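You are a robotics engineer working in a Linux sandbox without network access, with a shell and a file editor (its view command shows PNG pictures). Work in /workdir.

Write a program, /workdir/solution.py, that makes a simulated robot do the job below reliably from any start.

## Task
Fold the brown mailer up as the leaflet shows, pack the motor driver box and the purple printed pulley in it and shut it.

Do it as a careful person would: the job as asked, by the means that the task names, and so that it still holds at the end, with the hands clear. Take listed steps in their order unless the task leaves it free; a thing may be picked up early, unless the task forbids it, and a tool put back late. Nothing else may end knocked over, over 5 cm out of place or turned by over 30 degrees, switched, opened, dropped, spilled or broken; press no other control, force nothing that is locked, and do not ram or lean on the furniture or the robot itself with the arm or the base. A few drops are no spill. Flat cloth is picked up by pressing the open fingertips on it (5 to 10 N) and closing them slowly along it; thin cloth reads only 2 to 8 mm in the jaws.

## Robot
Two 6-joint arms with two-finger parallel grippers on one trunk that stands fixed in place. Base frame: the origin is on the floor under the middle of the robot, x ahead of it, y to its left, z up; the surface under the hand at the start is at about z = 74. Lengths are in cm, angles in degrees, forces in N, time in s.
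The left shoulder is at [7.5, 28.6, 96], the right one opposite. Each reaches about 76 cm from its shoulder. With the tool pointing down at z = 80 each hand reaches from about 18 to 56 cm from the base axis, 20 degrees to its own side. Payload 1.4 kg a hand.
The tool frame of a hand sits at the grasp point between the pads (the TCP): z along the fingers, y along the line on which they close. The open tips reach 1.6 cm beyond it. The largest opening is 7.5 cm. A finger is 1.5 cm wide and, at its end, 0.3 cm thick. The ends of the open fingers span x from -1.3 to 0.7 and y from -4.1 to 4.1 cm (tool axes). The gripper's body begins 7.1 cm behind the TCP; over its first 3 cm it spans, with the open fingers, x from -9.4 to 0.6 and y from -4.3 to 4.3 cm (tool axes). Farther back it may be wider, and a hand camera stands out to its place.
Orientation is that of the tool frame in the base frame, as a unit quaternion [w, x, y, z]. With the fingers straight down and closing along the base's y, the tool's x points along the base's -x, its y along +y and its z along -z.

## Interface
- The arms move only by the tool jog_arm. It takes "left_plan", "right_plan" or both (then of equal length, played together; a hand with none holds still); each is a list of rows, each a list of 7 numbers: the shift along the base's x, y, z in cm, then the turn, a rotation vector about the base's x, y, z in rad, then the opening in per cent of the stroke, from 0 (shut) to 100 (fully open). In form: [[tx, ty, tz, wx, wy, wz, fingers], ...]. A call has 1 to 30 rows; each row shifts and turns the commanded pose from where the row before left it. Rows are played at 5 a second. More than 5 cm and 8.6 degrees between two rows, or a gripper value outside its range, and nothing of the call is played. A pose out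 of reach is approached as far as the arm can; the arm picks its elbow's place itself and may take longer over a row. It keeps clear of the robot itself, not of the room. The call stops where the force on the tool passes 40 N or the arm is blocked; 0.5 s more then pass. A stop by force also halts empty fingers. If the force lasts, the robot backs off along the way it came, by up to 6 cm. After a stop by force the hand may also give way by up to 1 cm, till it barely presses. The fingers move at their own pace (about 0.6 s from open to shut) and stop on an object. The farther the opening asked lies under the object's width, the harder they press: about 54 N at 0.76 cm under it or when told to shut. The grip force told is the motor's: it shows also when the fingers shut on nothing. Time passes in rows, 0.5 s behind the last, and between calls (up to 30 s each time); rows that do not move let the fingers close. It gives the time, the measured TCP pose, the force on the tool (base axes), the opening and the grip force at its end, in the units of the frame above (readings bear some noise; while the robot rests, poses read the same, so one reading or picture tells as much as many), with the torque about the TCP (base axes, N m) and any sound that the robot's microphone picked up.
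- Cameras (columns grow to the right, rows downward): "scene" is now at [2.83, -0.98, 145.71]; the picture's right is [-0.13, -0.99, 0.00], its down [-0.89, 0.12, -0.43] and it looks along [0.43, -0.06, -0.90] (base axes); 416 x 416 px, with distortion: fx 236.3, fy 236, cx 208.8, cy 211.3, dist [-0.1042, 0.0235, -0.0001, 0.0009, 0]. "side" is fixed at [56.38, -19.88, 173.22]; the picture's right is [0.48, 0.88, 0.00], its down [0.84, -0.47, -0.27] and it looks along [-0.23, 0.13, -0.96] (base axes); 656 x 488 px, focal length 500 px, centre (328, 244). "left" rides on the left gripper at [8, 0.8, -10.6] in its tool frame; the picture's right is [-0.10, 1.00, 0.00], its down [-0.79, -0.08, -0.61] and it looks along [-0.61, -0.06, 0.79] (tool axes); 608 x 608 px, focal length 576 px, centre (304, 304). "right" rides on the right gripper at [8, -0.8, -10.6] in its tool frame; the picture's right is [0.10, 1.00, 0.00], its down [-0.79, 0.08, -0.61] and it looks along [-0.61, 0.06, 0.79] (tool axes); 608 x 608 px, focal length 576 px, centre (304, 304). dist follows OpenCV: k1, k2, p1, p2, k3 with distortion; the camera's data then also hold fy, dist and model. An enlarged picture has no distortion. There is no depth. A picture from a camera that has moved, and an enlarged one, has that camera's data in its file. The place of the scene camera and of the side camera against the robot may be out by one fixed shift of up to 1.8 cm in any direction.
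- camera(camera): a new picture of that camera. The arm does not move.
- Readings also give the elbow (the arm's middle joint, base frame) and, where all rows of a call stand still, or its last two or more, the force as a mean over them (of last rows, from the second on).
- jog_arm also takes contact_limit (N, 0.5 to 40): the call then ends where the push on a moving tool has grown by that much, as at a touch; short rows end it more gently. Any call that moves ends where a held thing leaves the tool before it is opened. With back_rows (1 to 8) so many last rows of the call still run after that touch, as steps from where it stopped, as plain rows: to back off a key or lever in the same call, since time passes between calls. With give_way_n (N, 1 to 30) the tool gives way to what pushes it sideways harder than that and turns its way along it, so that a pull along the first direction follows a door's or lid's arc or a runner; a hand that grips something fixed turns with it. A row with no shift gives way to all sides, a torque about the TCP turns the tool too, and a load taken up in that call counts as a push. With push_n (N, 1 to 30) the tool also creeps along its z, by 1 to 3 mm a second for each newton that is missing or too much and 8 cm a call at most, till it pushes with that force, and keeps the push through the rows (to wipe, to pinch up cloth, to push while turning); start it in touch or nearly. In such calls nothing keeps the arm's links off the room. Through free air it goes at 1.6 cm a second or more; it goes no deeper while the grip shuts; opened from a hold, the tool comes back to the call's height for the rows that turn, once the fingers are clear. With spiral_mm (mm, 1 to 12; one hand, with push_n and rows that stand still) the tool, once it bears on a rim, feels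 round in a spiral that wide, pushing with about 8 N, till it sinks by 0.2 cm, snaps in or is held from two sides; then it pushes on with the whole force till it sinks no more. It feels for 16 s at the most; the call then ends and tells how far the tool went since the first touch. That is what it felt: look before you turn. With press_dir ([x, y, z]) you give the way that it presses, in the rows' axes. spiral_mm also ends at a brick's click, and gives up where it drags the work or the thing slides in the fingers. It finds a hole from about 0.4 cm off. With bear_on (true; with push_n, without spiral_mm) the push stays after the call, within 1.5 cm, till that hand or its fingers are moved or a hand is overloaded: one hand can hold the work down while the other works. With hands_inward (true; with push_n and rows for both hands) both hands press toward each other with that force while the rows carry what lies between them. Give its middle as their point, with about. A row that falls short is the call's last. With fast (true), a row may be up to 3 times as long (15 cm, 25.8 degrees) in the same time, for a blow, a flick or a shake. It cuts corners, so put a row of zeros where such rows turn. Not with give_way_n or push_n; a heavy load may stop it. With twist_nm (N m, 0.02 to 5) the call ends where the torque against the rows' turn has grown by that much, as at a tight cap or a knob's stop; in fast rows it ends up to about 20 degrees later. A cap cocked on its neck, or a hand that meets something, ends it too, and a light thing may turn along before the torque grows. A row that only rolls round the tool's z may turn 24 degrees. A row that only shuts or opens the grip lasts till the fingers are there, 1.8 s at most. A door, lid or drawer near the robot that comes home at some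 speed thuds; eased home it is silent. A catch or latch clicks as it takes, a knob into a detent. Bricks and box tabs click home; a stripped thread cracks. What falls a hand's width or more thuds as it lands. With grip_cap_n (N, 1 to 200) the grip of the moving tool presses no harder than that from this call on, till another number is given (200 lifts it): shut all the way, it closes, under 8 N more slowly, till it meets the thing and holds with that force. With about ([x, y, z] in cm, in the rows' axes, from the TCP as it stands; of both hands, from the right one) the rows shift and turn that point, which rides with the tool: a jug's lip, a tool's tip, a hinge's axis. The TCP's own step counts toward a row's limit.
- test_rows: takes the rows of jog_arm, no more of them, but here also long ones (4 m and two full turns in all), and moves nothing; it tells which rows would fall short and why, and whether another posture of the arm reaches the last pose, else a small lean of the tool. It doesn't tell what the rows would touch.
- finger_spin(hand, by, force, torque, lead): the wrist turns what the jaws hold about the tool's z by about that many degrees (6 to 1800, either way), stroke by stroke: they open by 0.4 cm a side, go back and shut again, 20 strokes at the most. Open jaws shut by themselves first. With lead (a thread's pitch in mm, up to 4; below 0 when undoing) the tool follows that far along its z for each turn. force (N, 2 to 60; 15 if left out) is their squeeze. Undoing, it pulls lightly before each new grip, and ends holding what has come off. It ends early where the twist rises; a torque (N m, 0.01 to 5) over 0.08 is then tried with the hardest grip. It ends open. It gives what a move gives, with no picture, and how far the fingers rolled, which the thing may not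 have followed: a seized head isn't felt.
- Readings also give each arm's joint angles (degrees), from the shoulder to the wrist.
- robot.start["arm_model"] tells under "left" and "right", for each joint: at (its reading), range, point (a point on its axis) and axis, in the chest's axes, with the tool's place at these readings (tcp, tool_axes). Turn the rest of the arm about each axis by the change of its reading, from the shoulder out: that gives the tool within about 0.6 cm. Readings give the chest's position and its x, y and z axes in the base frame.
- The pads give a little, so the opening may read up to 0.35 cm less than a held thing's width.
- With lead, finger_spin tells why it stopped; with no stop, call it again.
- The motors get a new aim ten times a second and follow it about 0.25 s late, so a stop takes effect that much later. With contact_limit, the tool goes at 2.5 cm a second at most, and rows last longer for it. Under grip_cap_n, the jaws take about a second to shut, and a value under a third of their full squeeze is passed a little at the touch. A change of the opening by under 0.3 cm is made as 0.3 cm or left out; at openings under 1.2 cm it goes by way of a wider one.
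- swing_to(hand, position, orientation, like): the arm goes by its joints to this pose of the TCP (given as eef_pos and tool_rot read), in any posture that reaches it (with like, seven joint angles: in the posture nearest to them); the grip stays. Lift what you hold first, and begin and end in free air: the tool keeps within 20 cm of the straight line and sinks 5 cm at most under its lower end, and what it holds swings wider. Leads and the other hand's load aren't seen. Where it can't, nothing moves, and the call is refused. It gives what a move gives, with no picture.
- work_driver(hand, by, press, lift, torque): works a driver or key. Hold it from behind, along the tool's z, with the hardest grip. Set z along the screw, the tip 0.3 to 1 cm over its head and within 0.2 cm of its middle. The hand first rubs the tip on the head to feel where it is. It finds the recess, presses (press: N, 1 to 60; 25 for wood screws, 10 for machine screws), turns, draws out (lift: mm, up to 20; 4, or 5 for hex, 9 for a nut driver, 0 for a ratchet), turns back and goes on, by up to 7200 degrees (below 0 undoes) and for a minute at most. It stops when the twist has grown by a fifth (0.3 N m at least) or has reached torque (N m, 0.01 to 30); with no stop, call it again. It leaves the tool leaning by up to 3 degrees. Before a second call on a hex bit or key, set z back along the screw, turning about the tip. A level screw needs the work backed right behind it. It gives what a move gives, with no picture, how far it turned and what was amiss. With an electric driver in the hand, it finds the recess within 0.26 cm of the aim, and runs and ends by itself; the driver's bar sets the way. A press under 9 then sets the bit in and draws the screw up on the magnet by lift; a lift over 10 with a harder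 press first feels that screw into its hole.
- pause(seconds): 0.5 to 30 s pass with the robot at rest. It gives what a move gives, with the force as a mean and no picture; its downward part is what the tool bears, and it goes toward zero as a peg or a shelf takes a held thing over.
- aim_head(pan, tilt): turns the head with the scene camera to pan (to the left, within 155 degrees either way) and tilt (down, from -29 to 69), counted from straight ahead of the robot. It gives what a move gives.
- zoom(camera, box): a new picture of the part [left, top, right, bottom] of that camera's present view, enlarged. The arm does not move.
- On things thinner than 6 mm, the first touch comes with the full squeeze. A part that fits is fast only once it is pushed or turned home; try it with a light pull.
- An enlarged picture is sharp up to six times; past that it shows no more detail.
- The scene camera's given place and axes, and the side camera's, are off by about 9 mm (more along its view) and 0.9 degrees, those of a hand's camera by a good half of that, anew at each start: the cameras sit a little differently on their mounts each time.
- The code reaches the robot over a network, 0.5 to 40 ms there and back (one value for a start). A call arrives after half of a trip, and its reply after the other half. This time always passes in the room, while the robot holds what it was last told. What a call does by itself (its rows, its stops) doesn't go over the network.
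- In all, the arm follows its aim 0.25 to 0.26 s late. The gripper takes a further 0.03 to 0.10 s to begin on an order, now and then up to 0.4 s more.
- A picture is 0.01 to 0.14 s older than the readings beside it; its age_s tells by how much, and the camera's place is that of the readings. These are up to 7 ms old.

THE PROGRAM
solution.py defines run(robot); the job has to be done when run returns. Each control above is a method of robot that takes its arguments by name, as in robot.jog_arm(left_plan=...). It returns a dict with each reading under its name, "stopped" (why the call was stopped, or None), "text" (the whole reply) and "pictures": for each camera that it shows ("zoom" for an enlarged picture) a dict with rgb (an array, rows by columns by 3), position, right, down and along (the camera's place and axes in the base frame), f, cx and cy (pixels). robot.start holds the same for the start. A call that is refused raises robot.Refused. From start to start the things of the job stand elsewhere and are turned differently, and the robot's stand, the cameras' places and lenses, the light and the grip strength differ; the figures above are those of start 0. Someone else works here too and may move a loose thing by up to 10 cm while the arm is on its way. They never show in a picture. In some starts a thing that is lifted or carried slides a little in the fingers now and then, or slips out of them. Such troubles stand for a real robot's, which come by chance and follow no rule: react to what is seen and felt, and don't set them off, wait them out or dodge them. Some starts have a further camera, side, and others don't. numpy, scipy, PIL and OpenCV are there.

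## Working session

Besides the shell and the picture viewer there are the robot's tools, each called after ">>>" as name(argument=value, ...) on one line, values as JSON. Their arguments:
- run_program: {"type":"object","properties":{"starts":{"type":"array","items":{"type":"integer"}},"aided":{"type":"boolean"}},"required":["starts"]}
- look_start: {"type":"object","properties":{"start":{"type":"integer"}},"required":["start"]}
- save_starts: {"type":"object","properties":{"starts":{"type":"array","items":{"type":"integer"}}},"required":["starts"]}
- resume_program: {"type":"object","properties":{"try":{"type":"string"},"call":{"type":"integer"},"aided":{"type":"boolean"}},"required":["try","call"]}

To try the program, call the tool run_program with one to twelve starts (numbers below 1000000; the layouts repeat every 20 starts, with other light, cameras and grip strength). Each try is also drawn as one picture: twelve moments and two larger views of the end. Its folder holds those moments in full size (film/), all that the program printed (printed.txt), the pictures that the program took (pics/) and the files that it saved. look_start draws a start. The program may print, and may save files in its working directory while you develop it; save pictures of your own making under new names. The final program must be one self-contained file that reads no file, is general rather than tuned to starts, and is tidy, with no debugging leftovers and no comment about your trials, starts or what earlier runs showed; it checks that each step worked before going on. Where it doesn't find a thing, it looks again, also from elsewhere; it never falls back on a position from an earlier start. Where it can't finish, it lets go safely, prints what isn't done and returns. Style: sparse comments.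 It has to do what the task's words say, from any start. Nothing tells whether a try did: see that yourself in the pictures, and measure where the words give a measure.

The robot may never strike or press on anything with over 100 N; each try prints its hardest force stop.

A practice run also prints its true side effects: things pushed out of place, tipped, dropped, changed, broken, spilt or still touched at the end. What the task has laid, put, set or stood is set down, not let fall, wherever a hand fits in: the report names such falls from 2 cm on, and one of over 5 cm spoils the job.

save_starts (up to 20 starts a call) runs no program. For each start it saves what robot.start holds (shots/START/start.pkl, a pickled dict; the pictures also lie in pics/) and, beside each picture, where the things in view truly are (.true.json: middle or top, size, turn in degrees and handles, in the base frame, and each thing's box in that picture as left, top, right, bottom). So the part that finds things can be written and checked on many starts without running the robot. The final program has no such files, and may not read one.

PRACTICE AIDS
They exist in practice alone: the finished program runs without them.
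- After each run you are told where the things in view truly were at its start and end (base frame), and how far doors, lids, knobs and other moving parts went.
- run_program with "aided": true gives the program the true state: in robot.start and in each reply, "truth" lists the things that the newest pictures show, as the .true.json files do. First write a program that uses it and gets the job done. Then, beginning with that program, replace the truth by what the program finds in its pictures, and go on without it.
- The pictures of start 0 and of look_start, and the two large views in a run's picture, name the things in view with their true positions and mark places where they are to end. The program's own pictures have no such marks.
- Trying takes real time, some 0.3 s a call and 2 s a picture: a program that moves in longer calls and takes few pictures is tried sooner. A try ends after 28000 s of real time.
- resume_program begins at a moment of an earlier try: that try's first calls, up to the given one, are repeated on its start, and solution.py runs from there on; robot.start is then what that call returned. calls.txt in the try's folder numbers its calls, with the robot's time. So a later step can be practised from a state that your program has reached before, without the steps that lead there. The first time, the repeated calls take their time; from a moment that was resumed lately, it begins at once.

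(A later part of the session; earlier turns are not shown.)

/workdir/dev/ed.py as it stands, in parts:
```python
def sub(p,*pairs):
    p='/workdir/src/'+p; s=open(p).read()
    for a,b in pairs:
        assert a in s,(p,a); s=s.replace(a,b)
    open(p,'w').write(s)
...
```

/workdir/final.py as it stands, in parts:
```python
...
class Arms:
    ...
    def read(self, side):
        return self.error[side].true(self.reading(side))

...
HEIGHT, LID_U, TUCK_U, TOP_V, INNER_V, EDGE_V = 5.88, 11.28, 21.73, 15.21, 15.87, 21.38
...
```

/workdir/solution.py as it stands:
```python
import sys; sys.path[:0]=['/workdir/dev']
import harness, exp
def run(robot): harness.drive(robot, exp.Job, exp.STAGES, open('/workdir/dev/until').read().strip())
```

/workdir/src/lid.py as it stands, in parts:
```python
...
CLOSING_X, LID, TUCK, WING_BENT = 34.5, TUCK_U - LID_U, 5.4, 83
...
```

```bash
cd /workdir/dev && cat ../src/lid.py
```

```text
from pack import *

UPRIGHT = rot(Y, 90)
LID_RESTS = [(92, 88), (74, 100), (52, 33), (48, 60), (38, 45), (24, 38), (8, 38)]
CLOSING_X, LID, TUCK, WING_BENT = 34.5, TUCK_U - LID_U, 5.4, 83
AJAR, DOWN = 22, 62
TUCK_WAY = [(9, 42, 7), (16, 48, 7), (23, 53, 7), (30, 57, 7), (36, 62, 7), (40, 70, 7), (43, 79, 6), (45, 87, 4.9), (46, 95, 4.5), (47, 103, 4.5),
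            (49, 109, 4.2), (53, 110, 4.2), (57, 110, 4.2), (61, 110, 4.2), (65, 110, 4.2)]


def tuck_point(lid, tuck, radius):
    """The u and z of a point on the tuck flap's outer face."""
    along_lid, along_tuck = (vec(-sin(angle), cos(angle)) for angle in (lid, lid + tuck))
    return vec(WALL_U, HEIGHT + THICK / 2) + LID * along_lid + radius * along_tuck + THICK / 2 * vec(along_tuck[1], -along_tuck[0])


def gauge_tuck(beside, above, card):
    """The card with the tuck flap as it shows in a view from the side and one from above."""
    rough = max(range(20, 112, 3), key=lambda tuck: cover(beside, card.bent(("tuck", tuck))))
    x, _ = fit(lambda x: [(view, card.bent(("tuck", x[3]))) for view in (beside.moved(x[:3], np.zeros(3)), above)],
               vec(0, 0, 0, rough), (0.4, 0.4, 0.4, 8), (1.0, 0.7, 0.5, 0.3), trust=0.1)
    return card.bent(("tuck", x[3]))


def tuck_way(rest):
    """The stations of a fingertip on the flap's face. It holds by friction only while the lid's spring balances the flap's."""
    way, spring = [], np.maximum(rest, 18)
    for lid, tuck, gap in TUCK_WAY:
        radius = np.interp(tuck, (50, 70), (4.3, 3.8))
        strain = 1.15 * (tuck - rest[1]) / spring[1] * (1 + LID / radius * cos(tuck))
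        balanced = min(rest[0] + spring[0] * min(strain, 1), np.interp(tuck, (79, 95), (60, 53)))
        lid = balanced if strain < 1 and tuck < 80 else max(lid, balanced, min(rest[0] + 8, 53))
        if tuck > min(rest[1] + 3, 100):
            way.append((lid, tuck, gap, tuck_point(lid, tuck, radius)))
    return way


def tuck_force(rest, lid, tuck, near):
    """The push at a point of the flap that holds both creases at these angles."""
    levers = near - tuck_point(0, 0, -LID), near - tuck_point(lid, tuck, 0)
    moments = 17 * np.clip(((lid, tuck) - rest) / np.maximum(rest, 18), 0, 1)
    return np.linalg.solve([(-z, u) for u, z in levers], moments)


class Closing(Packing):
    def hold_front(self, side):
        """Takes the box by its front wall and slides it to where both hands reach its lid."""
        def pose(z, gap=0.0, force=0):
            return self.at(side, (-WALL_U, 4.5, z), (-90, 0, 28), gap, force=(0, 0, -force))

        for _ in range(3):
            self.approach(side, lambda: pose(8, 3), 8)
            self.go(side, pose(7, 3), pose(3.3, 3), step=2)
            self.go(side, pose(3.3), rest=5, grip_cap_n=40)
            if self.pinches_card(side):
                break
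            self.leave_front(side)
        else:
            raise Failed("the front wall could not be gripped")
        self.card = Card(CLOSING_X, 0, 0, self.card.angles)
        self.go(side, pose(3.3), pose(3.3, force=3), step=1.0, turn=3)
        self.look()

    def leave_front(self, side):
        here = self.arms.read(side)
        self.go(side, here._replace(gap=0.0))
        self.go(side, here._replace(gap=2.5), rest=2, grip_cap_n=200)
        self.go(side, shifted(here._replace(gap=2.5), 8 * Z), self.at(side, (-3, 21, 12), (-90, 0, 35), 2.5), step=3)

    def crease_wing(self, side):
        wing = "wing", side

        def pose(angle, gap=0.0, out=0.0):
            return self.card.bent((wing, angle)).pose(wing, side, (15.8, 10.8 + out, 0), UPRIGHT @ tool(-90, 0, 45), gap)

        start = self.card.angles[wing]
        self.go(side, pose(start, 4, 6), step=3, turn=7.5)
        self.go(side, pose(start, 4), step=2)
        self.go(side, pose(start), rest=4)
        self.go(side, *(pose(angle) for angle in (25, 50, 75, 100) if angle > start))
        self.go(side, pose(75), pose(52))
        self.go(side, pose(52, 3), rest=2)
        self.go(side, pose(52, 3, 5), step=2.5)
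        self.look((wing, 49))

    def squeeze_wing(self, side, gap):
        """The near finger carries the wing round, and presses it toward the far finger behind the lid."""
        def pose(v, z, gap):
            return self.card.pose("lid", side, (LID_U + 5.5, WING_V + v, z), UPRIGHT @ tool(-90, 0, 62), gap, (-0.6, -gap / 2, 1.6))

        def arc(angle, gap, radius=3.6):
            return pose(radius * cos(angle) + 0.14 * sin(angle), radius * sin(angle) - 0.14 * cos(angle), gap)

        self.go(side, arc(15, 6, 7.6), step=3, turn=7.5)
        self.go(side, arc(30, 6), arc(60, 6), arc(90, 6), arc(115, 5, 4), arc(135, 3.6, 4.6))
        self.go(side, arc(150, 2.6, 4.9), arc(165, gap, 4.9), step=0.5, rest=3)
        self.go(side, pose(-4.7, 3.2, 3.8), pose(-4.4, 6.3, OPEN), step=0.2, rest=2)
        self.go(side, pose(6, 6.3, OPEN), step=2.5)
        self.look((("wing", side), 88))

    def bend_wing(self, side):
        wing = "wing", side
        self.hold_front(-side)
        for gap in (1.3, 1.1, 0.9):
            if self.card.angles[wing] < 32:
                self.crease_wing(side)
            if self.card.angles[wing] >= 32:
                self.squeeze_wing(side, gap)
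            if self.card.angles[wing] >= WING_BENT:
                break
        self.leave_front(-side)

    def on_tuck(self, side, lid, tuck, gap=0.0, out=0.0, push=0.0, pull=0.0):
        card = self.card.bent(("lid", lid), ("tuck", tuck))
        pose = card.pose("tuck", side, (TUCK_U + 1.8, 3.5 + out, 0), UPRIGHT @ tool(-90, 0, 28), gap)
        return pushing(side, pose, card.frame("lid").R @ vec(-push, 0, pull))

    def back_stop(self, side):
        """The flat of a finger behind the back wall keeps the box from sliding away."""
        def pose(u, v, z):
            return self.card.place.pose(side, (WALL_U + u, v, z), tool(-90, 0, 49) @ rot(X, 18), 3.6, (0, -2.1, 1.6))

        height = 3 if self.card.angles["lid"] < AJAR else 5
        self.approach(side, lambda: pose(1.5, 13, height + 1), 7)
        self.go(side, pose(1.5, -1, height), step=2.5)
        self.go(side, pose(-0.5, -1, height), step=0.7, rest=1)
        self.look()
        self.backing = self.tip(side)[0]

    def yielded(self, side):
        """How far the box lies off its last seen place when it bears on the other hand, as u and z."""
        return vec(self.tip(-side)[0] - self.backing, 0)

    def crease_tuck(self, side):
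        lid = self.card.angles["lid"]
        self.travel(side, self.on_tuck(side, lid, 0, 4, 11))
        self.go(side, self.on_tuck(side, lid, 0, 4), step=2)
        self.go(side, self.on_tuck(side, lid, 0), rest=4)
        self.go(side, *(self.on_tuck(side, 2, tuck, push=3, pull=-min(2, tuck / 10)) for tuck in (5, 25, 50, 78)))
        self.go(side, self.on_tuck(side, 2, 60, push=2, pull=-1), self.on_tuck(side, 2, 38))
        self.go(side, self.on_tuck(side, 2, 38, 6), rest=2)
        self.go(side, self.on_tuck(side, 2, 38, 6, 9), step=2.5)
        self.look(("tuck", 37))

    def bend_tuck(self, side):
        for _ in range(4):
            if self.card.angles["tuck"] > 22:
                return
            self.crease_tuck(side)
        raise Failed("the tuck flap would not stay bent")

    def astride_lid(self, side, near, gap, tilt, force=(0, 0)):
        """The near fingertip at this u and z, the far one over the lid."""
        return self.at(side, (near[0], 0, near[1]), (-90, tilt, 35), gap, (0.6, -gap / 2, 1.6), (force[0], 0, force[1]))

    def rest_angles(self):
        """From above, the lid seems to lean a little more than it does."""
        return vec(max(self.card.angles["lid"] - 2.5, 2), self.card.angles["tuck"])

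    def steer(self, side, near, gap, tilt, force, backed):
        """Pushes the near fingertip to a u and z on the box, though arms and box give; tells whether it gets there."""
        for _ in range(4 if backed else 1):
            self.go(side, self.astride_lid(side, near + backed * self.yielded(side) + self.beyond, gap, tilt, force), step=0.8)
            miss = near + backed * self.yielded(side) + 0.05 * force - self.tip(side, (0.6, -gap / 2, 1.6))[::2]
            self.beyond = np.clip(self.beyond + 0.5 * miss, -3.5, 3.5)
            note("    miss", miss, "beyond", self.beyond, "yielded", self.yielded(side)[0])
            if miss[0] < 0.6:
                break
        return abs(miss[0]) < 1.5 and self.yielded(side)[0] < 3

    def fold_tuck(self, side):
        """One finger folds the tuck flap, the other joins it on the lid, and both lead the flap in; False if it gets away."""
        rest = self.rest_angles()
        start, outward = tuck_point(*rest, 4.3), vec(cos(rest.sum()), sin(rest.sum()))
        self.travel(side, self.astride_lid(side, start + 2.5 * outward, 7.2, -16), 23)
        self.go(side, self.astride_lid(side, start + 1.5 * outward, 7.2, -16))
        self.beyond = start + 1.5 * outward - self.tip(side, (0.6, -3.6, 1.6))[::2]
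        self.go(side, self.astride_lid(side, start + self.beyond, 7.2, -16), step=0.8)
        led = all(self.steer(side, near, gap, min(-16, 32 - lid), tuck_force(rest, lid, tuck, near), lid + tuck > 100)
                  for lid, tuck, gap, near in tuck_way(rest))
        self.card = self.card.changed(self.card.place.R[:, 0] * self.yielded(side)[0])
        return led

    def press_home(self, side):
        """The far fingertip takes the lid over and shuts it while the near one lets the tuck flap go."""
        def pose(u, z, gap, tilt, down, ahead=0.0):
            return self.at(side, (u, 0, z), (-90, tilt, 35), gap, (0.6, gap / 2, 1.6), (ahead, 0, -down))

        self.go(side, pose(-0.6, 8.5, 4.1, -33, 5, 2), pose(-0.6, 8.3, 4.1, -33, 6.5, 1.5), step=0.5, rest=1)
        self.go(side, pose(-0.6, 8.3, 5.3, -18, 6), pose(-0.7, 7.6, 7, -5, 5), step=0.8)
        self.go(side, pose(-1.2, 6.2, 7, -5, 5), pose(-1.2, 6.2, 7, -5, 9), step=0.8, rest=2)
        self.go(side, pose(-1.2, 6.4, 7, -5, 0))

    def stand_beside(self, side, height=23):
        self.travel(side, self.at(side, (-3.5, 22, 12), (-90, 0, 32), OPEN), height)

    def press_lid(self, side):
        """Both fingertips press the lid's front down."""
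        def pose(z, force=0):
            return self.at(side, (-3.4, 0, z), (0, 0, 0), 5, force=(0, 0, -force))

        self.approach(side, lambda: pose(12))
        self.go(side, pose(6.2), pose(6, 8), step=1, rest=2)
        self.go(side, pose(6.5))

    def leave_back(self, side):
        here = self.arms.aim[side]
        away = self.card.place.R @ vec(2, 0, 0)
        self.go(side, shifted(here, away), shifted(here, away + self.card.place.R @ vec(0, 14 * side, 2)), step=3)
        self.go(side, self.at(side, (0, 23, 12), (-70, 0, 30), here.gap), step=4)

    def lid_angle(self, side):
        """From above, an open lid has nearly the outline of a shut one; so a hand looks from the side as well."""
        beside, above = self.eyes.hand(side), self.picture(self.card.place.point(3, 0, 3), 26)
        guesses = [follow(above, self.card.bent(("lid", lid), ("tuck", tuck)), {"lid": 3, "tuck": 3}, 2.5)[0] for lid, tuck in LID_RESTS]
        self.card = max(guesses, key=lambda card: cover(above, card) + cover(beside, card))
        if self.card.angles["lid"] < DOWN:
            self.card = gauge_tuck(beside, above, self.card)
        note("shut?", *[f"{c.angles['lid']:.0f},{c.angles['tuck']:.0f}:{cover(above, c):.0f}+{cover(beside, c):.0f}" for c in guesses])
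        self.look()
        note(self.keep(beside))
        return self.card.angles["lid"]

    def bend_wings(self):
        sides = -self.lead, self.lead
        for enough in (WING_BENT, 80, 76):
            for side in sides:
                if self.card.angles["wing", side] < WING_BENT:
                    self.bend_wing(side)
            if min(self.look(*((("wing", side), 84) for side in sides))) >= enough:
                return
        raise Failed("the lid's wings would not stay bent")

    def shove_box(self, side):
        """A fingertip on the front wall pushes the box back to where both hands reach it."""
        def pose(u, v, z):
            return self.at(side, (u - WALL_U, v, z), (-90, 0, 49))

        way = CLOSING_X - self.card.place.origin[0]
        self.approach(side, lambda: pose(-2, 17, 4), 7)
        self.go(side, pose(-2, 0, 2.5), step=2.5)
        self.go(side, pose(way, 0, 2.5), step=1)
        self.go(side, pose(way - 2, 0, 2.5), pose(way - 2, 17, 4), pose(way, 22, 12), step=2.5)
        self.card = self.card.changed(self.card.place.R[:, 0] * way)
        self.look()

    def is_shut(self, side):
        if self.lid_angle(side) < DOWN:
            return False
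        self.press_lid(side)
        self.stand_beside(side, 12)
        return self.lid_angle(side) > 80

    def close_lid(self, side):
        x, y, _ = self.card.place.origin
        if self.card.angles["lid"] < AJAR and (abs(x - CLOSING_X) > 2.5 or abs(y) > 4 or abs(self.card.place.yaw) > 9):
            self.hold_front(side)
            self.leave_front(side)
        elif x < CLOSING_X - 4:
            self.shove_box(side)
        self.back_stop(-side)
        if self.card.angles["lid"] < AJAR:
            self.bend_tuck(side)
        if self.fold_tuck(side):
            self.press_home(side)
        self.stand_beside(side)
        self.leave_back(-side)

    def shut(self):
        side = -self.lead
        self.loose, self.card = ("lid",), self.card.bent(("back", 90), ("lid", self.card.angles["lid"] + self.card.angles["back"] - 90))
        if self.card.angles["tuck"] < 10:
            self.look()
            self.bend_wings()
            self.close_lid(side)
        else:
            self.stand_beside(side)
        for retries in range(5, -1, -1):
            if self.is_shut(side):
                return self.park()
            if retries:
                self.close_lid(side)
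        raise Failed("the lid would not stay shut")
```

```bash
cd /workdir/dev && cat build.py && ls -la /workdir /workdir/src /workdir/dev | head -120
```

```text
"""joins src/*.py into /workdir/final.py"""
import re,ast,collections
HEAD='''"""Folds the brown mailer from its flat blank, packs the motor driver box and the pulley, and shuts it.

Lengths are in cm, angles in degrees, forces in N.
"""
'''
parts=[]
for n in 'core card view eyes things job fold sides pack lid main'.split():
    s=open(f'/workdir/src/{n}.py').read()
    s=re.sub(r'^from \w+ import \*\n','',s,flags=re.M)
    s=re.sub(r'^ *note\(.*\n','',s,flags=re.M)
    s=s.replace('self.card, self.quality = card, quality','self.card = card')
    parts.append(s.strip('\n'))
S=HEAD+'\n\n\n'.join(parts)+'\n'
open('/workdir/final.py','w').write(S)
T=ast.parse(S); words=collections.Counter(re.findall(r'\w+',S))
names=[n.name for n in ast.walk(T) if isinstance(n,(ast.FunctionDef,ast.ClassDef))]+[n.id for n in ast.walk(T) if isinstance(n,ast.Name) and isinstance(n.ctx,ast.Store)]+[n.attr for n in ast.walk(T) if isinstance(n,ast.Attribute) and isinstance(n.ctx,ast.Store)]
print('lines',S.count('\n'),'longest',max(map(len,S.split('\n'))),'unused',sorted({n for n in names if words[n]==1}))
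for f in ast.walk(T):
    if isinstance(f,ast.FunctionDef):
        st={n.id for n in ast.walk(f) if isinstance(n,ast.Name) and isinstance(n.ctx,ast.Store)}|{a.arg for a in f.args.args}; ld={n.id for n in ast.walk(f) if isinstance(n,ast.Name) and isinstance(n.ctx,ast.Load)}
        if st-ld-{'_','self'}: print('unused local',f.name,st-ld-{'_','self'})
top=collections.Counter([n.name for n in T.body if isinstance(n,(ast.FunctionDef,ast.ClassDef))]+[x.id for n in T.body if isinstance(n,ast.Assign) for t in n.targets for x in ast.walk(t) if isinstance(x,ast.Name)])
meth=collections.Counter(m.name for c in T.body if isinstance(c,ast.ClassDef) and c.name in('Job','Folding','Sides','Packing','Closing','Mailing') for m in c.body if isinstance(m,ast.FunctionDef))
print('twice',[k for k,v in (top|meth).items() if v>1])
/workdir:
total 152
drwxr-xr-x   9 agent agent  4096 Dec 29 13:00 .
drwxr-xr-x  22 root  root   4096 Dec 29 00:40 ..
drwxr-xr-x   4 agent agent  4096 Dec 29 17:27 dev
-rw-r--r--   1 agent agent 92152 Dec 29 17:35 final.py
drwxr-xr-x   2 agent agent  4096 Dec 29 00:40 pics
drwxr-xr-x 206 agent agent 12288 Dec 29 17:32 runs
drwxr-xr-x  62 agent agent  4096 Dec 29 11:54 shots
-rw-r--r--   1 agent agent   163 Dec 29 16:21 solution.py
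drwxr-xr-x   3 agent agent  4096 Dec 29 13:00 src
drwxr-xr-x   3 agent agent  4096 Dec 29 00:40 start0
drwxr-xr-x   3 agent agent  4096 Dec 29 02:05 v

/workdir/dev:
total 692
drwxr-xr-x 4 agent agent   4096 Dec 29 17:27 .
drwxr-xr-x 9 agent agent   4096 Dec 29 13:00 ..
drwxr-xr-x 2 agent agent   4096 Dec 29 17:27 __pycache__
-rw-r--r-- 1 agent agent   7194 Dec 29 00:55 base.py
-rw-r--r-- 1 agent agent   1317 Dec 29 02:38 bench.py
-rw-r--r-- 1 agent agent      2 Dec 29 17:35 botch
-rw-r--r-- 1 agent agent   1920 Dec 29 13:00 build.py
-rw-r--r-- 1 agent agent   1669 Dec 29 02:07 cal1.py
-rw-r--r-- 1 agent agent   2397 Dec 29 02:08 cal2.py
-rw-r--r-- 1 agent agent   2909 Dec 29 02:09 cal3.py
-rw-r--r-- 1 agent agent   1294 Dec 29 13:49 chk_mount.py
-rw-r--r-- 1 agent agent    835 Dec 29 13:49 chk_mount2.py
drwxr-xr-x 2 agent agent  98304 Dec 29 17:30 ck
-rw-r--r-- 1 agent agent   1852 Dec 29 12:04 col.py
-rw-r--r-- 1 agent agent    759 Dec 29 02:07 draw.py
-rw-r--r-- 1 agent agent   2953 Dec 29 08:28 dry.py
-rw-r--r-- 1 agent agent   1143 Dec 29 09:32 dry_all.py
-rw-r--r-- 1 agent agent    582 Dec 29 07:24 dry_fold.py
-rw-r--r-- 1 agent agent   1282 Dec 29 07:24 dry_lid.py
-rw-r--r-- 1 agent agent    315 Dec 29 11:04 ed.py
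-rw-r--r-- 1 agent agent    618 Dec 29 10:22 est.py
-rw-r--r-- 1 agent agent   1231 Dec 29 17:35 exp.py
-rw-r--r-- 1 agent agent   3811 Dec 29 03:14 exp_a.py
-rw-r--r-- 1 agent agent   3103 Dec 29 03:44 exp_b.py
-rw-r--r-- 1 agent agent   1231 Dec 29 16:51 exp_base.py
-rw-r--r-- 1 agent agent  10574 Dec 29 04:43 exp_c.py
-rw-r--r-- 1 agent agent   1697 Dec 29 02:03 exp_cal.py
-rw-r--r-- 1 agent agent   1203 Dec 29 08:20 exp_g.py
-rw-r--r-- 1 agent agent   6283 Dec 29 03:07 exp_old.py
-rw-r--r-- 1 agent agent    767 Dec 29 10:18 exp_p.py
-rw-r--r-- 1 agent agent  93156 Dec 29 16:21 final_run110.py
-rw-r--r-- 1 agent agent   1482 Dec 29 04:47 fric.py
-rw-r--r-- 1 agent agent   4671 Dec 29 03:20 geo.py
-rw-r--r-- 1 agent agent 205160 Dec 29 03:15 guard.pkl
-rw-r--r-- 1 agent agent    947 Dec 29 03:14 guard_exp.py
-rw-r--r-- 1 agent agent   1212 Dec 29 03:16 guardfit.py
-rw-r--r-- 1 agent agent   1616 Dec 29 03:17 guardfit2.py
-rw-r--r-- 1 agent agent   6278 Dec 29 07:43 harness.py
-rwxr-xr-x 1 agent agent    202 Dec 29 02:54 l.sh
-rwxr-xr-x 1 agent agent    214 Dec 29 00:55 last.sh
-rw-r--r-- 1 agent agent  15653 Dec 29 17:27 lid_v116.py
-rw-r--r-- 1 agent agent   1687 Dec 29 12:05 lk.py
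-rw-r--r-- 1 agent agent   1573 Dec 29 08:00 lk2.py
-rw-r--r-- 1 agent agent    472 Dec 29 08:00 lk3.py
-rw-r--r-- 1 agent agent   1103 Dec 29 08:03 lk4.py
-rw-r--r-- 1 agent agent    615 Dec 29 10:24 lk5.py
-rw-r--r-- 1 agent agent    879 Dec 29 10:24 lk6.py
-rw-r--r-- 1 agent agent    591 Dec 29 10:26 lk7.py
-rw-r--r-- 1 agent agent   3588 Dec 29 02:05 ortho.py
-rw-r--r-- 1 agent agent   1343 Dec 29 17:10 ov.py
-rwxr-xr-x 1 agent agent    117 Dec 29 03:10 p.sh
-rwxr-xr-x 1 agent agent    582 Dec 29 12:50 roll.sh
-rw-r--r-- 1 agent agent    757 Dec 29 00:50 sheet.py
-rw-r--r-- 1 agent agent    740 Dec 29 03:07 show.py
-rwxr-xr-x 1 agent agent    570 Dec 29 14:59 shut.sh
-rw-r--r-- 1 agent agent    163 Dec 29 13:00 stub.py
-rw-r--r-- 1 agent agent   1178 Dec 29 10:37 sum.py
-rw-r--r-- 1 agent agent    747 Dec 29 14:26 t_edge.py
-rw-r--r-- 1 agent agent    620 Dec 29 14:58 t_lidest.py
-rw-r--r-- 1 agent agent    716 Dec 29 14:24 t_pinch.py
-rw-r--r-- 1 agent agent    748 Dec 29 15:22 t_side.py
-rw-r--r-- 1 agent agent   1279 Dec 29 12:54 tab.py
-rw-r--r-- 1 agent agent    928 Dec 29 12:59 tabs.py
-rw-r--r-- 1 agent agent   1031 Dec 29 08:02 th1.py
-rw-r--r-- 1 agent agent   1807 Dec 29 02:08 tips.py
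-rw-r--r-- 1 agent agent   1308 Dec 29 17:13 tk.py
-rw-r--r-- 1 agent agent   3769 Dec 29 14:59 tools.py
-rw-r--r-- 1 agent agent      5 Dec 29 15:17 until

/workdir/src:
total 124
drwxr-xr-x 3 agent agent  4096 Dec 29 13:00 .
drwxr-xr-x 9 agent agent  4096 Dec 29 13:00 ..
drwxr-xr-x 2 agent agent  4096 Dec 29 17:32 __pycache__
-rw-r--r-- 1 agent agent  5672 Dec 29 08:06 card.py
-rw-r--r-- 1 agent agent 13827 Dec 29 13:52 core.py
-rw-r--r-- 1 agent agent  7530 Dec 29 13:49 eyes.py
-rw-r--r-- 1 agent agent 12111 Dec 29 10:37 fold.py
-rw-r--r-- 1 agent agent  8502 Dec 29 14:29 job.py
-rw-r--r-- 1 agent agent 13961 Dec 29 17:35 lid.py
-rw-r--r-- 1 agent agent  2571 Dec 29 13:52 main.py
-rw-r--r-- 1 agent agent  5490 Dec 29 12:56 pack.py
-rw-r--r-- 1 agent agent 10309 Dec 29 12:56 sides.py
-rw-r--r-- 1 agent agent  2825 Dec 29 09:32 things.py
-rw-r--r-- 1 agent agent 10117 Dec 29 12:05 view.py
```

```bash
cd /workdir/dev && python3 - <<'E'
from ed import *
sub('lid.py',("CLOSING_X, LID, TUCK, WING_BENT = 34.5, TUCK_U - LID_U, 5.4, 83","CLOSING_X, LID, WING_BENT = 34.5, TUCK_U - LID_U, 83"))
E
python3 build.py; cp ../final.py ../solution.py; python3 -c "import ast;ast.parse(open('/workdir/solution.py').read())"; cat ed.py
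```

```text
lines 1850 longest 147 unused ['run']
twice []
def sub(p,*pairs):
    p='/workdir/src/'+p; s=open(p).read()
    for a,b in pairs:
        assert a in s,(p,a); s=s.replace(a,b)
    open(p,'w').write(s)
def block(p,a,b=None):
    s=open('/workdir/src/'+p).read(); i=s.index(a); return s[i:s.index(b,i) if b else None]
def put(p,a,b,new): sub(p,(block(p,a,b),new))
```

>>> run_program(starts=[230,231,232,233,234,235,236,237,238,239])

```text
start 230: the program ran to its end; ended at 544 s after 386 calls; force stops 0; side effects: none; picture: runs/119_start230/film.png
truly, at the start (base frame, cm): brown mailer middle [23.6, -8.5, 74.1], turned -93.0 degrees; motor driver box middle [36.0, 23.1, 74.9], turned -75.0 degrees; brown mailer inside top [24.0, -8.5, 74.3], turned -93.0 degrees; purple printed pulley middle [39.0, -37.5, 74.8], turned -175.0 degrees; brown mailer left outer wall middle [24.1, 3.8, 74.1], turned to -0.0 degrees (shut 90.0, open 0.0); brown mailer left back ear middle [32.3, 2.5, 74.1], turned to 0.0 degrees (shut 90.0, open 0.0); brown mailer left wall top middle [24.3, 7.1, 74.1], turned to 0.0 degrees (shut 90.0, open 0.0); brown mailer left inner wall middle [24.4, 10.3, 74.1], turned to 0.0 degrees (shut 90.0, open 0.0); brown mailer right back ear middle [31.3, -20.2, 74.1], turned to 0.0 degrees (shut 90.0, open 0.0); brown mailer left front ear middle [15.9, 3.3, 74.1], turned to -0.0 degrees (shut 90.0, open 0.0); brown mailer back wall middle [31.9, -8.8, 74.1], turned to -0.0 degrees (shut 90.0, open 0.0); brown mailer left lid wing middle [40.6, 1.1, 74.1], turned to 0.0 degrees (shut 90.0, open 0.0); brown mailer right wall top middle [22.9, -24.0, 74.1], turned to 0.0 degrees (shut 90.0, open 0.0); brown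 mailer right lid wing middle [39.7, -19.6, 74.1], turned to 0.0 degrees (shut 90.0, open 0.0); brown mailer right outer wall middle [23.0, -20.7, 74.1], turned to -0.0 degrees (shut 90.0, open 0.0); brown mailer right inner wall middle [22.7, -27.2, 74.1], turned to 0.0 degrees (shut 90.0, open 0.0)
truly, at the end (base frame, cm): brown mailer middle [34.6, -0.2, 74.1], turned -92.0 degrees; motor driver box middle [35.9, 3.5, 75.2], turned -2.0 degrees; brown mailer inside top [35.0, -0.3, 74.3], turned -92.0 degrees; purple printed pulley middle [34.7, -3.9, 75.1], turned -161.0 degrees; napkin middle [49.6, 38.8, 76.2], its own corners [[39.9, 40.8, 75.0], [44.1, 30.5, 74.1], [46.6, 31.9, 74.1], [60.3, 48.3, 74.1]], 23% lying open; brown mailer left wall top middle [34.9, 8.8, 80.1], turned to 80.8 degrees (shut 90.0, open 0.0); teal t-shirt middle [51.9, -57.0, 77.5], its own corners (two of the hem, then the upper outer ends) [[43.8, -56.6, 74.2], [51.4, -54.7, 74.1], [53.5, -66.9, 74.1], [45.8, -49.7, 74.3]], the middle of its top edge [61.1, -62.3, 74.2], 17% lying open; brown mailer left front ear middle [31.8, 8.9, 77.0], turned to 89.5 degrees (shut 90.0, open 0.0); brown mailer left outer wall middle [34.9, 9.1, 77.1], turned to 89.6 degrees (shut 90.0, open 0.0); brown mailer right wall top middle [34.3, -9.3, 80.1], turned to 80.9 degrees (shut 90.0, open 0.0); brown mailer left inner wall middle [34.9, 8.4, 77.3], turned to 98.5 degrees (shut 90.0, open 0.0); brown mailer left lid wing middle [34.9, 8.0, 77.7], turned to 89.0 degrees (shut 90.0, open 0.0); brown mailer right front ear middle [31.2, -9.1, 77.0], turned to 89.5 degrees (shut 90.0, open 0.0); brown mailer right outer wall middle [34.2, -9.6, 77.1], turned to 89.6 degrees (shut 90.0, open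 0.0); brown mailer left back ear middle [37.8, 8.7, 76.9], turned to 89.5 degrees (shut 90.0, open 0.0); brown mailer right inner wall middle [34.3, -8.9, 77.3], turned to 98.3 degrees (shut 90.0, open 0.0)
truly, parts that move: brown mailer left outer wall turns from 90 (shut) to 0 (open) degrees: -0 at the start, -0 to 90.4 on the way, 89.6 at the end; brown mailer left back ear turns from 90 (shut) to 0 (open) degrees: 0 at the start, -50.9 to 157.6 on the way, 89.5 at the end; brown mailer left wall top turns from 90 (shut) to 0 (open) degrees: 0 at the start, -0.2 to 99.6 on the way, 80.8 at the end; brown mailer left inner wall turns from 90 (shut) to 0 (open) degrees: 0 at the start, 0 to 109.8 on the way, 98.5 at the end; brown mailer right back ear turns from 90 (shut) to 0 (open) degrees: 0 at the start, -50.9 to 155.8 on the way, 89.5 at the end; brown mailer left front ear turns from 90 (shut) to 0 (open) degrees: -0 at the start, -0 to 162.4 on the way, 89.5 at the end; brown mailer back wall turns from 90 (shut) to 0 (open) degrees: -0 at the start, -0 to 156 on the way, 91.2 at the end; brown mailer left lid wing turns from 90 (shut) to 0 (open) degrees: 0 at the start, -0.6 to 165 on the way, 89 at the end
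The mailer is folded, packed and shut.

start 231: the program ran to its end; ended at 561 s after 398 calls; force stops 0; side effects: none; picture: runs/119_start231/film.png
truly, at the start (base frame, cm): brown mailer middle [37.0, -3.9, 74.1], turned -88.0 degrees; motor driver box middle [46.5, 21.1, 74.9], turned -7.0 degrees; brown mailer inside top [37.3, -3.9, 74.3], turned -88.0 degrees; purple printed pulley middle [51.3, -31.1, 74.8], turned 153.0 degrees; napkin middle [59.6, 43.8, 76.2], its own corners [[49.9, 45.8, 75.0], [54.1, 35.5, 74.1], [56.6, 37.0, 74.1], [70.3, 53.4, 74.1]], 23% lying open; brown mailer right inner wall middle [37.5, -22.7, 74.1], turned to 0.0 degrees (shut 90.0, open 0.0); brown mailer right wall top middle [37.4, -19.5, 74.1], turned to 0.0 degrees (shut 90.0, open 0.0); brown mailer left inner wall middle [36.4, 14.9, 74.1], turned to 0.0 degrees (shut 90.0, open 0.0); brown mailer right front ear middle [29.1, -15.5, 74.1], turned to -0.0 degrees (shut 90.0, open 0.0); brown mailer right outer wall middle [37.3, -16.2, 74.1], turned to -0.0 degrees (shut 90.0, open 0.0); teal t-shirt middle [61.9, -52.0, 77.5], its own corners (two of the hem, then the upper outer ends) [[53.8, -51.5, 74.2], [61.4, -49.7, 74.1], [63.5, -61.8, 74.1], [55.8, -44.7, 74.3]], the middle of its top edge [71.1, -57.3, 74.2], 17% lying open; brown mailer left wall top middle [36.5, 11.7, 74.1], turned to 0.0 degrees (shut 90.0, open 0.0)
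truly, at the end (base frame, cm): brown mailer middle [34.8, -0.5, 74.1], turned -90.0 degrees; motor driver box middle [35.8, 3.3, 75.2], turned 1.0 degrees; brown mailer inside top [35.2, -0.4, 74.3], turned -90.0 degrees; purple printed pulley middle [35.4, -3.8, 75.1], turned 153.0 degrees; brown mailer right wall top middle [34.8, -9.5, 80.1], turned to 79.4 degrees (shut 90.0, open 0.0); brown mailer left wall top middle [34.8, 8.6, 80.1], turned to 80.8 degrees (shut 90.0, open 0.0); brown mailer right front ear middle [31.8, -9.5, 77.0], turned to 89.5 degrees (shut 90.0, open 0.0); brown mailer right outer wall middle [34.8, -9.8, 77.1], turned to 89.6 degrees (shut 90.0, open 0.0); brown mailer left front ear middle [31.7, 8.6, 77.0], turned to 89.5 degrees (shut 90.0, open 0.0); brown mailer left outer wall middle [34.8, 8.9, 77.1], turned to 89.6 degrees (shut 90.0, open 0.0); brown mailer right inner wall middle [34.8, -9.1, 77.3], turned to 99.8 degrees (shut 90.0, open 0.0); brown mailer right lid wing middle [34.9, -8.7, 77.7], turned to 89.0 degrees (shut 90.0, open 0.0); brown mailer left inner wall middle [34.8, 8.2, 77.3], turned to 98.4 degrees (shut 90.0, open 0.0); brown mailer right back ear middle [37.8, -9.5, 76.9], turned to 89.5 degrees (shut 90.0, open 0.0); brown mailer left lid wing middle [34.9, 7.8, 77.7], turned to 89.6 degrees (shut 90.0, open 0.0); brown mailer left back ear middle [37.8, 8.6, 76.9], turned to 89.5 degrees (shut 90.0, open 0.0)
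truly, parts that move: brown mailer right inner wall turns from 90 (shut) to 0 (open) degrees: 0 at the start, 0 to 110.6 on the way, 99.8 at the end; brown mailer right wall top turns from 90 (shut) to 0 (open) degrees: 0 at the start, 0 to 99.4 on the way, 79.4 at the end; brown mailer left inner wall turns from 90 (shut) to 0 (open) degrees: 0 at the start, 0 to 110.2 on the way, 98.4 at the end; brown mailer right front ear turns from 90 (shut) to 0 (open) degrees: -0 at the start, -0 to 161.9 on the way, 89.5 at the end; brown mailer right outer wall turns from 90 (shut) to 0 (open) degrees: -0 at the start, -0.4 to 90.4 on the way, 89.6 at the end; brown mailer left wall top turns from 90 (shut) to 0 (open) degrees: 0 at the start, -0.2 to 99.4 on the way, 80.8 at the end; brown mailer right back ear turns from 90 (shut) to 0 (open) degrees: 0 at the start, -48.9 to 158.2 on the way, 89.5 at the end; brown mailer left front ear turns from 90 (shut) to 0 (open) degrees: -0 at the start, -0 to 162.5 on the way, 89.5 at the end
The mailer is folded, packed and shut.

start 232: the program ran to its end; ended at 569 s after 396 calls; force stops 0; side effects: none; picture: runs/119_start232/film.png
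truly, at the start (base frame, cm): brown mailer middle [40.8, 1.6, 74.1], turned -110.0 degrees; motor driver box middle [51.8, 31.0, 74.9], turned 36.0 degrees; brown mailer inside top [41.1, 1.5, 74.3], turned -110.0 degrees; purple printed pulley middle [54.3, -26.8, 74.8], turned -155.0 degrees; napkin middle [64.6, 48.8, 76.2], its own corners [[54.9, 50.8, 75.0], [59.1, 40.5, 74.1], [61.6, 41.9, 74.1], [75.3, 58.3, 74.1]], 23% lying open; brown mailer right inner wall middle [34.4, -16.1, 74.1], turned to 0.0 degrees (shut 90.0, open 0.0); brown mailer left inner wall middle [47.1, 19.3, 74.1], turned to 0.0 degrees (shut 90.0, open 0.0); brown mailer right wall top middle [35.5, -13.0, 74.1], turned to 0.0 degrees (shut 90.0, open 0.0); brown mailer left front ear middle [36.9, 15.1, 74.1], turned to -0.0 degrees (shut 90.0, open 0.0); brown mailer left wall top middle [46.0, 16.3, 74.1], turned to 0.0 degrees (shut 90.0, open 0.0)
truly, at the end (base frame, cm): brown mailer middle [34.0, -1.0, 74.1], turned -92.0 degrees; motor driver box middle [35.3, 2.4, 75.2], turned -2.0 degrees; brown mailer inside top [34.4, -1.0, 74.3], turned -92.0 degrees; purple printed pulley middle [33.8, -4.8, 75.1], turned -153.0 degrees; brown mailer left wall top middle [34.4, 8.0, 80.1], turned to 80.1 degrees (shut 90.0, open 0.0); brown mailer right wall top middle [33.6, -10.0, 80.1], turned to 79.9 degrees (shut 90.0, open 0.0); brown mailer left front ear middle [31.3, 8.1, 77.0], turned to 89.5 degrees (shut 90.0, open 0.0); brown mailer left outer wall middle [34.4, 8.3, 77.1], turned to 89.6 degrees (shut 90.0, open 0.0); brown mailer right front ear middle [30.5, -9.9, 77.0], turned to 89.5 degrees (shut 90.0, open 0.0); brown mailer right outer wall middle [33.6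, -10.4, 77.1], turned to 89.6 degrees (shut 90.0, open 0.0); brown mailer left inner wall middle [34.4, 7.6, 77.3], turned to 99.1 degrees (shut 90.0, open 0.0); brown mailer left lid wing middle [34.4, 7.1, 77.7], turned to 90.5 degrees (shut 90.0, open 0.0); brown mailer right inner wall middle [33.6, -9.7, 77.3], turned to 99.3 degrees (shut 90.0, open 0.0); brown mailer right lid wing middle [33.7, -9.3, 77.7], turned to 89.0 degrees (shut 90.0, open 0.0); brown mailer left back ear middle [37.3, 7.9, 76.9], turned to 89.5 degrees (shut 90.0, open 0.0); brown mailer right back ear middle [36.6, -10.1, 76.9], turned to 89.5 degrees (shut 90.0, open 0.0)
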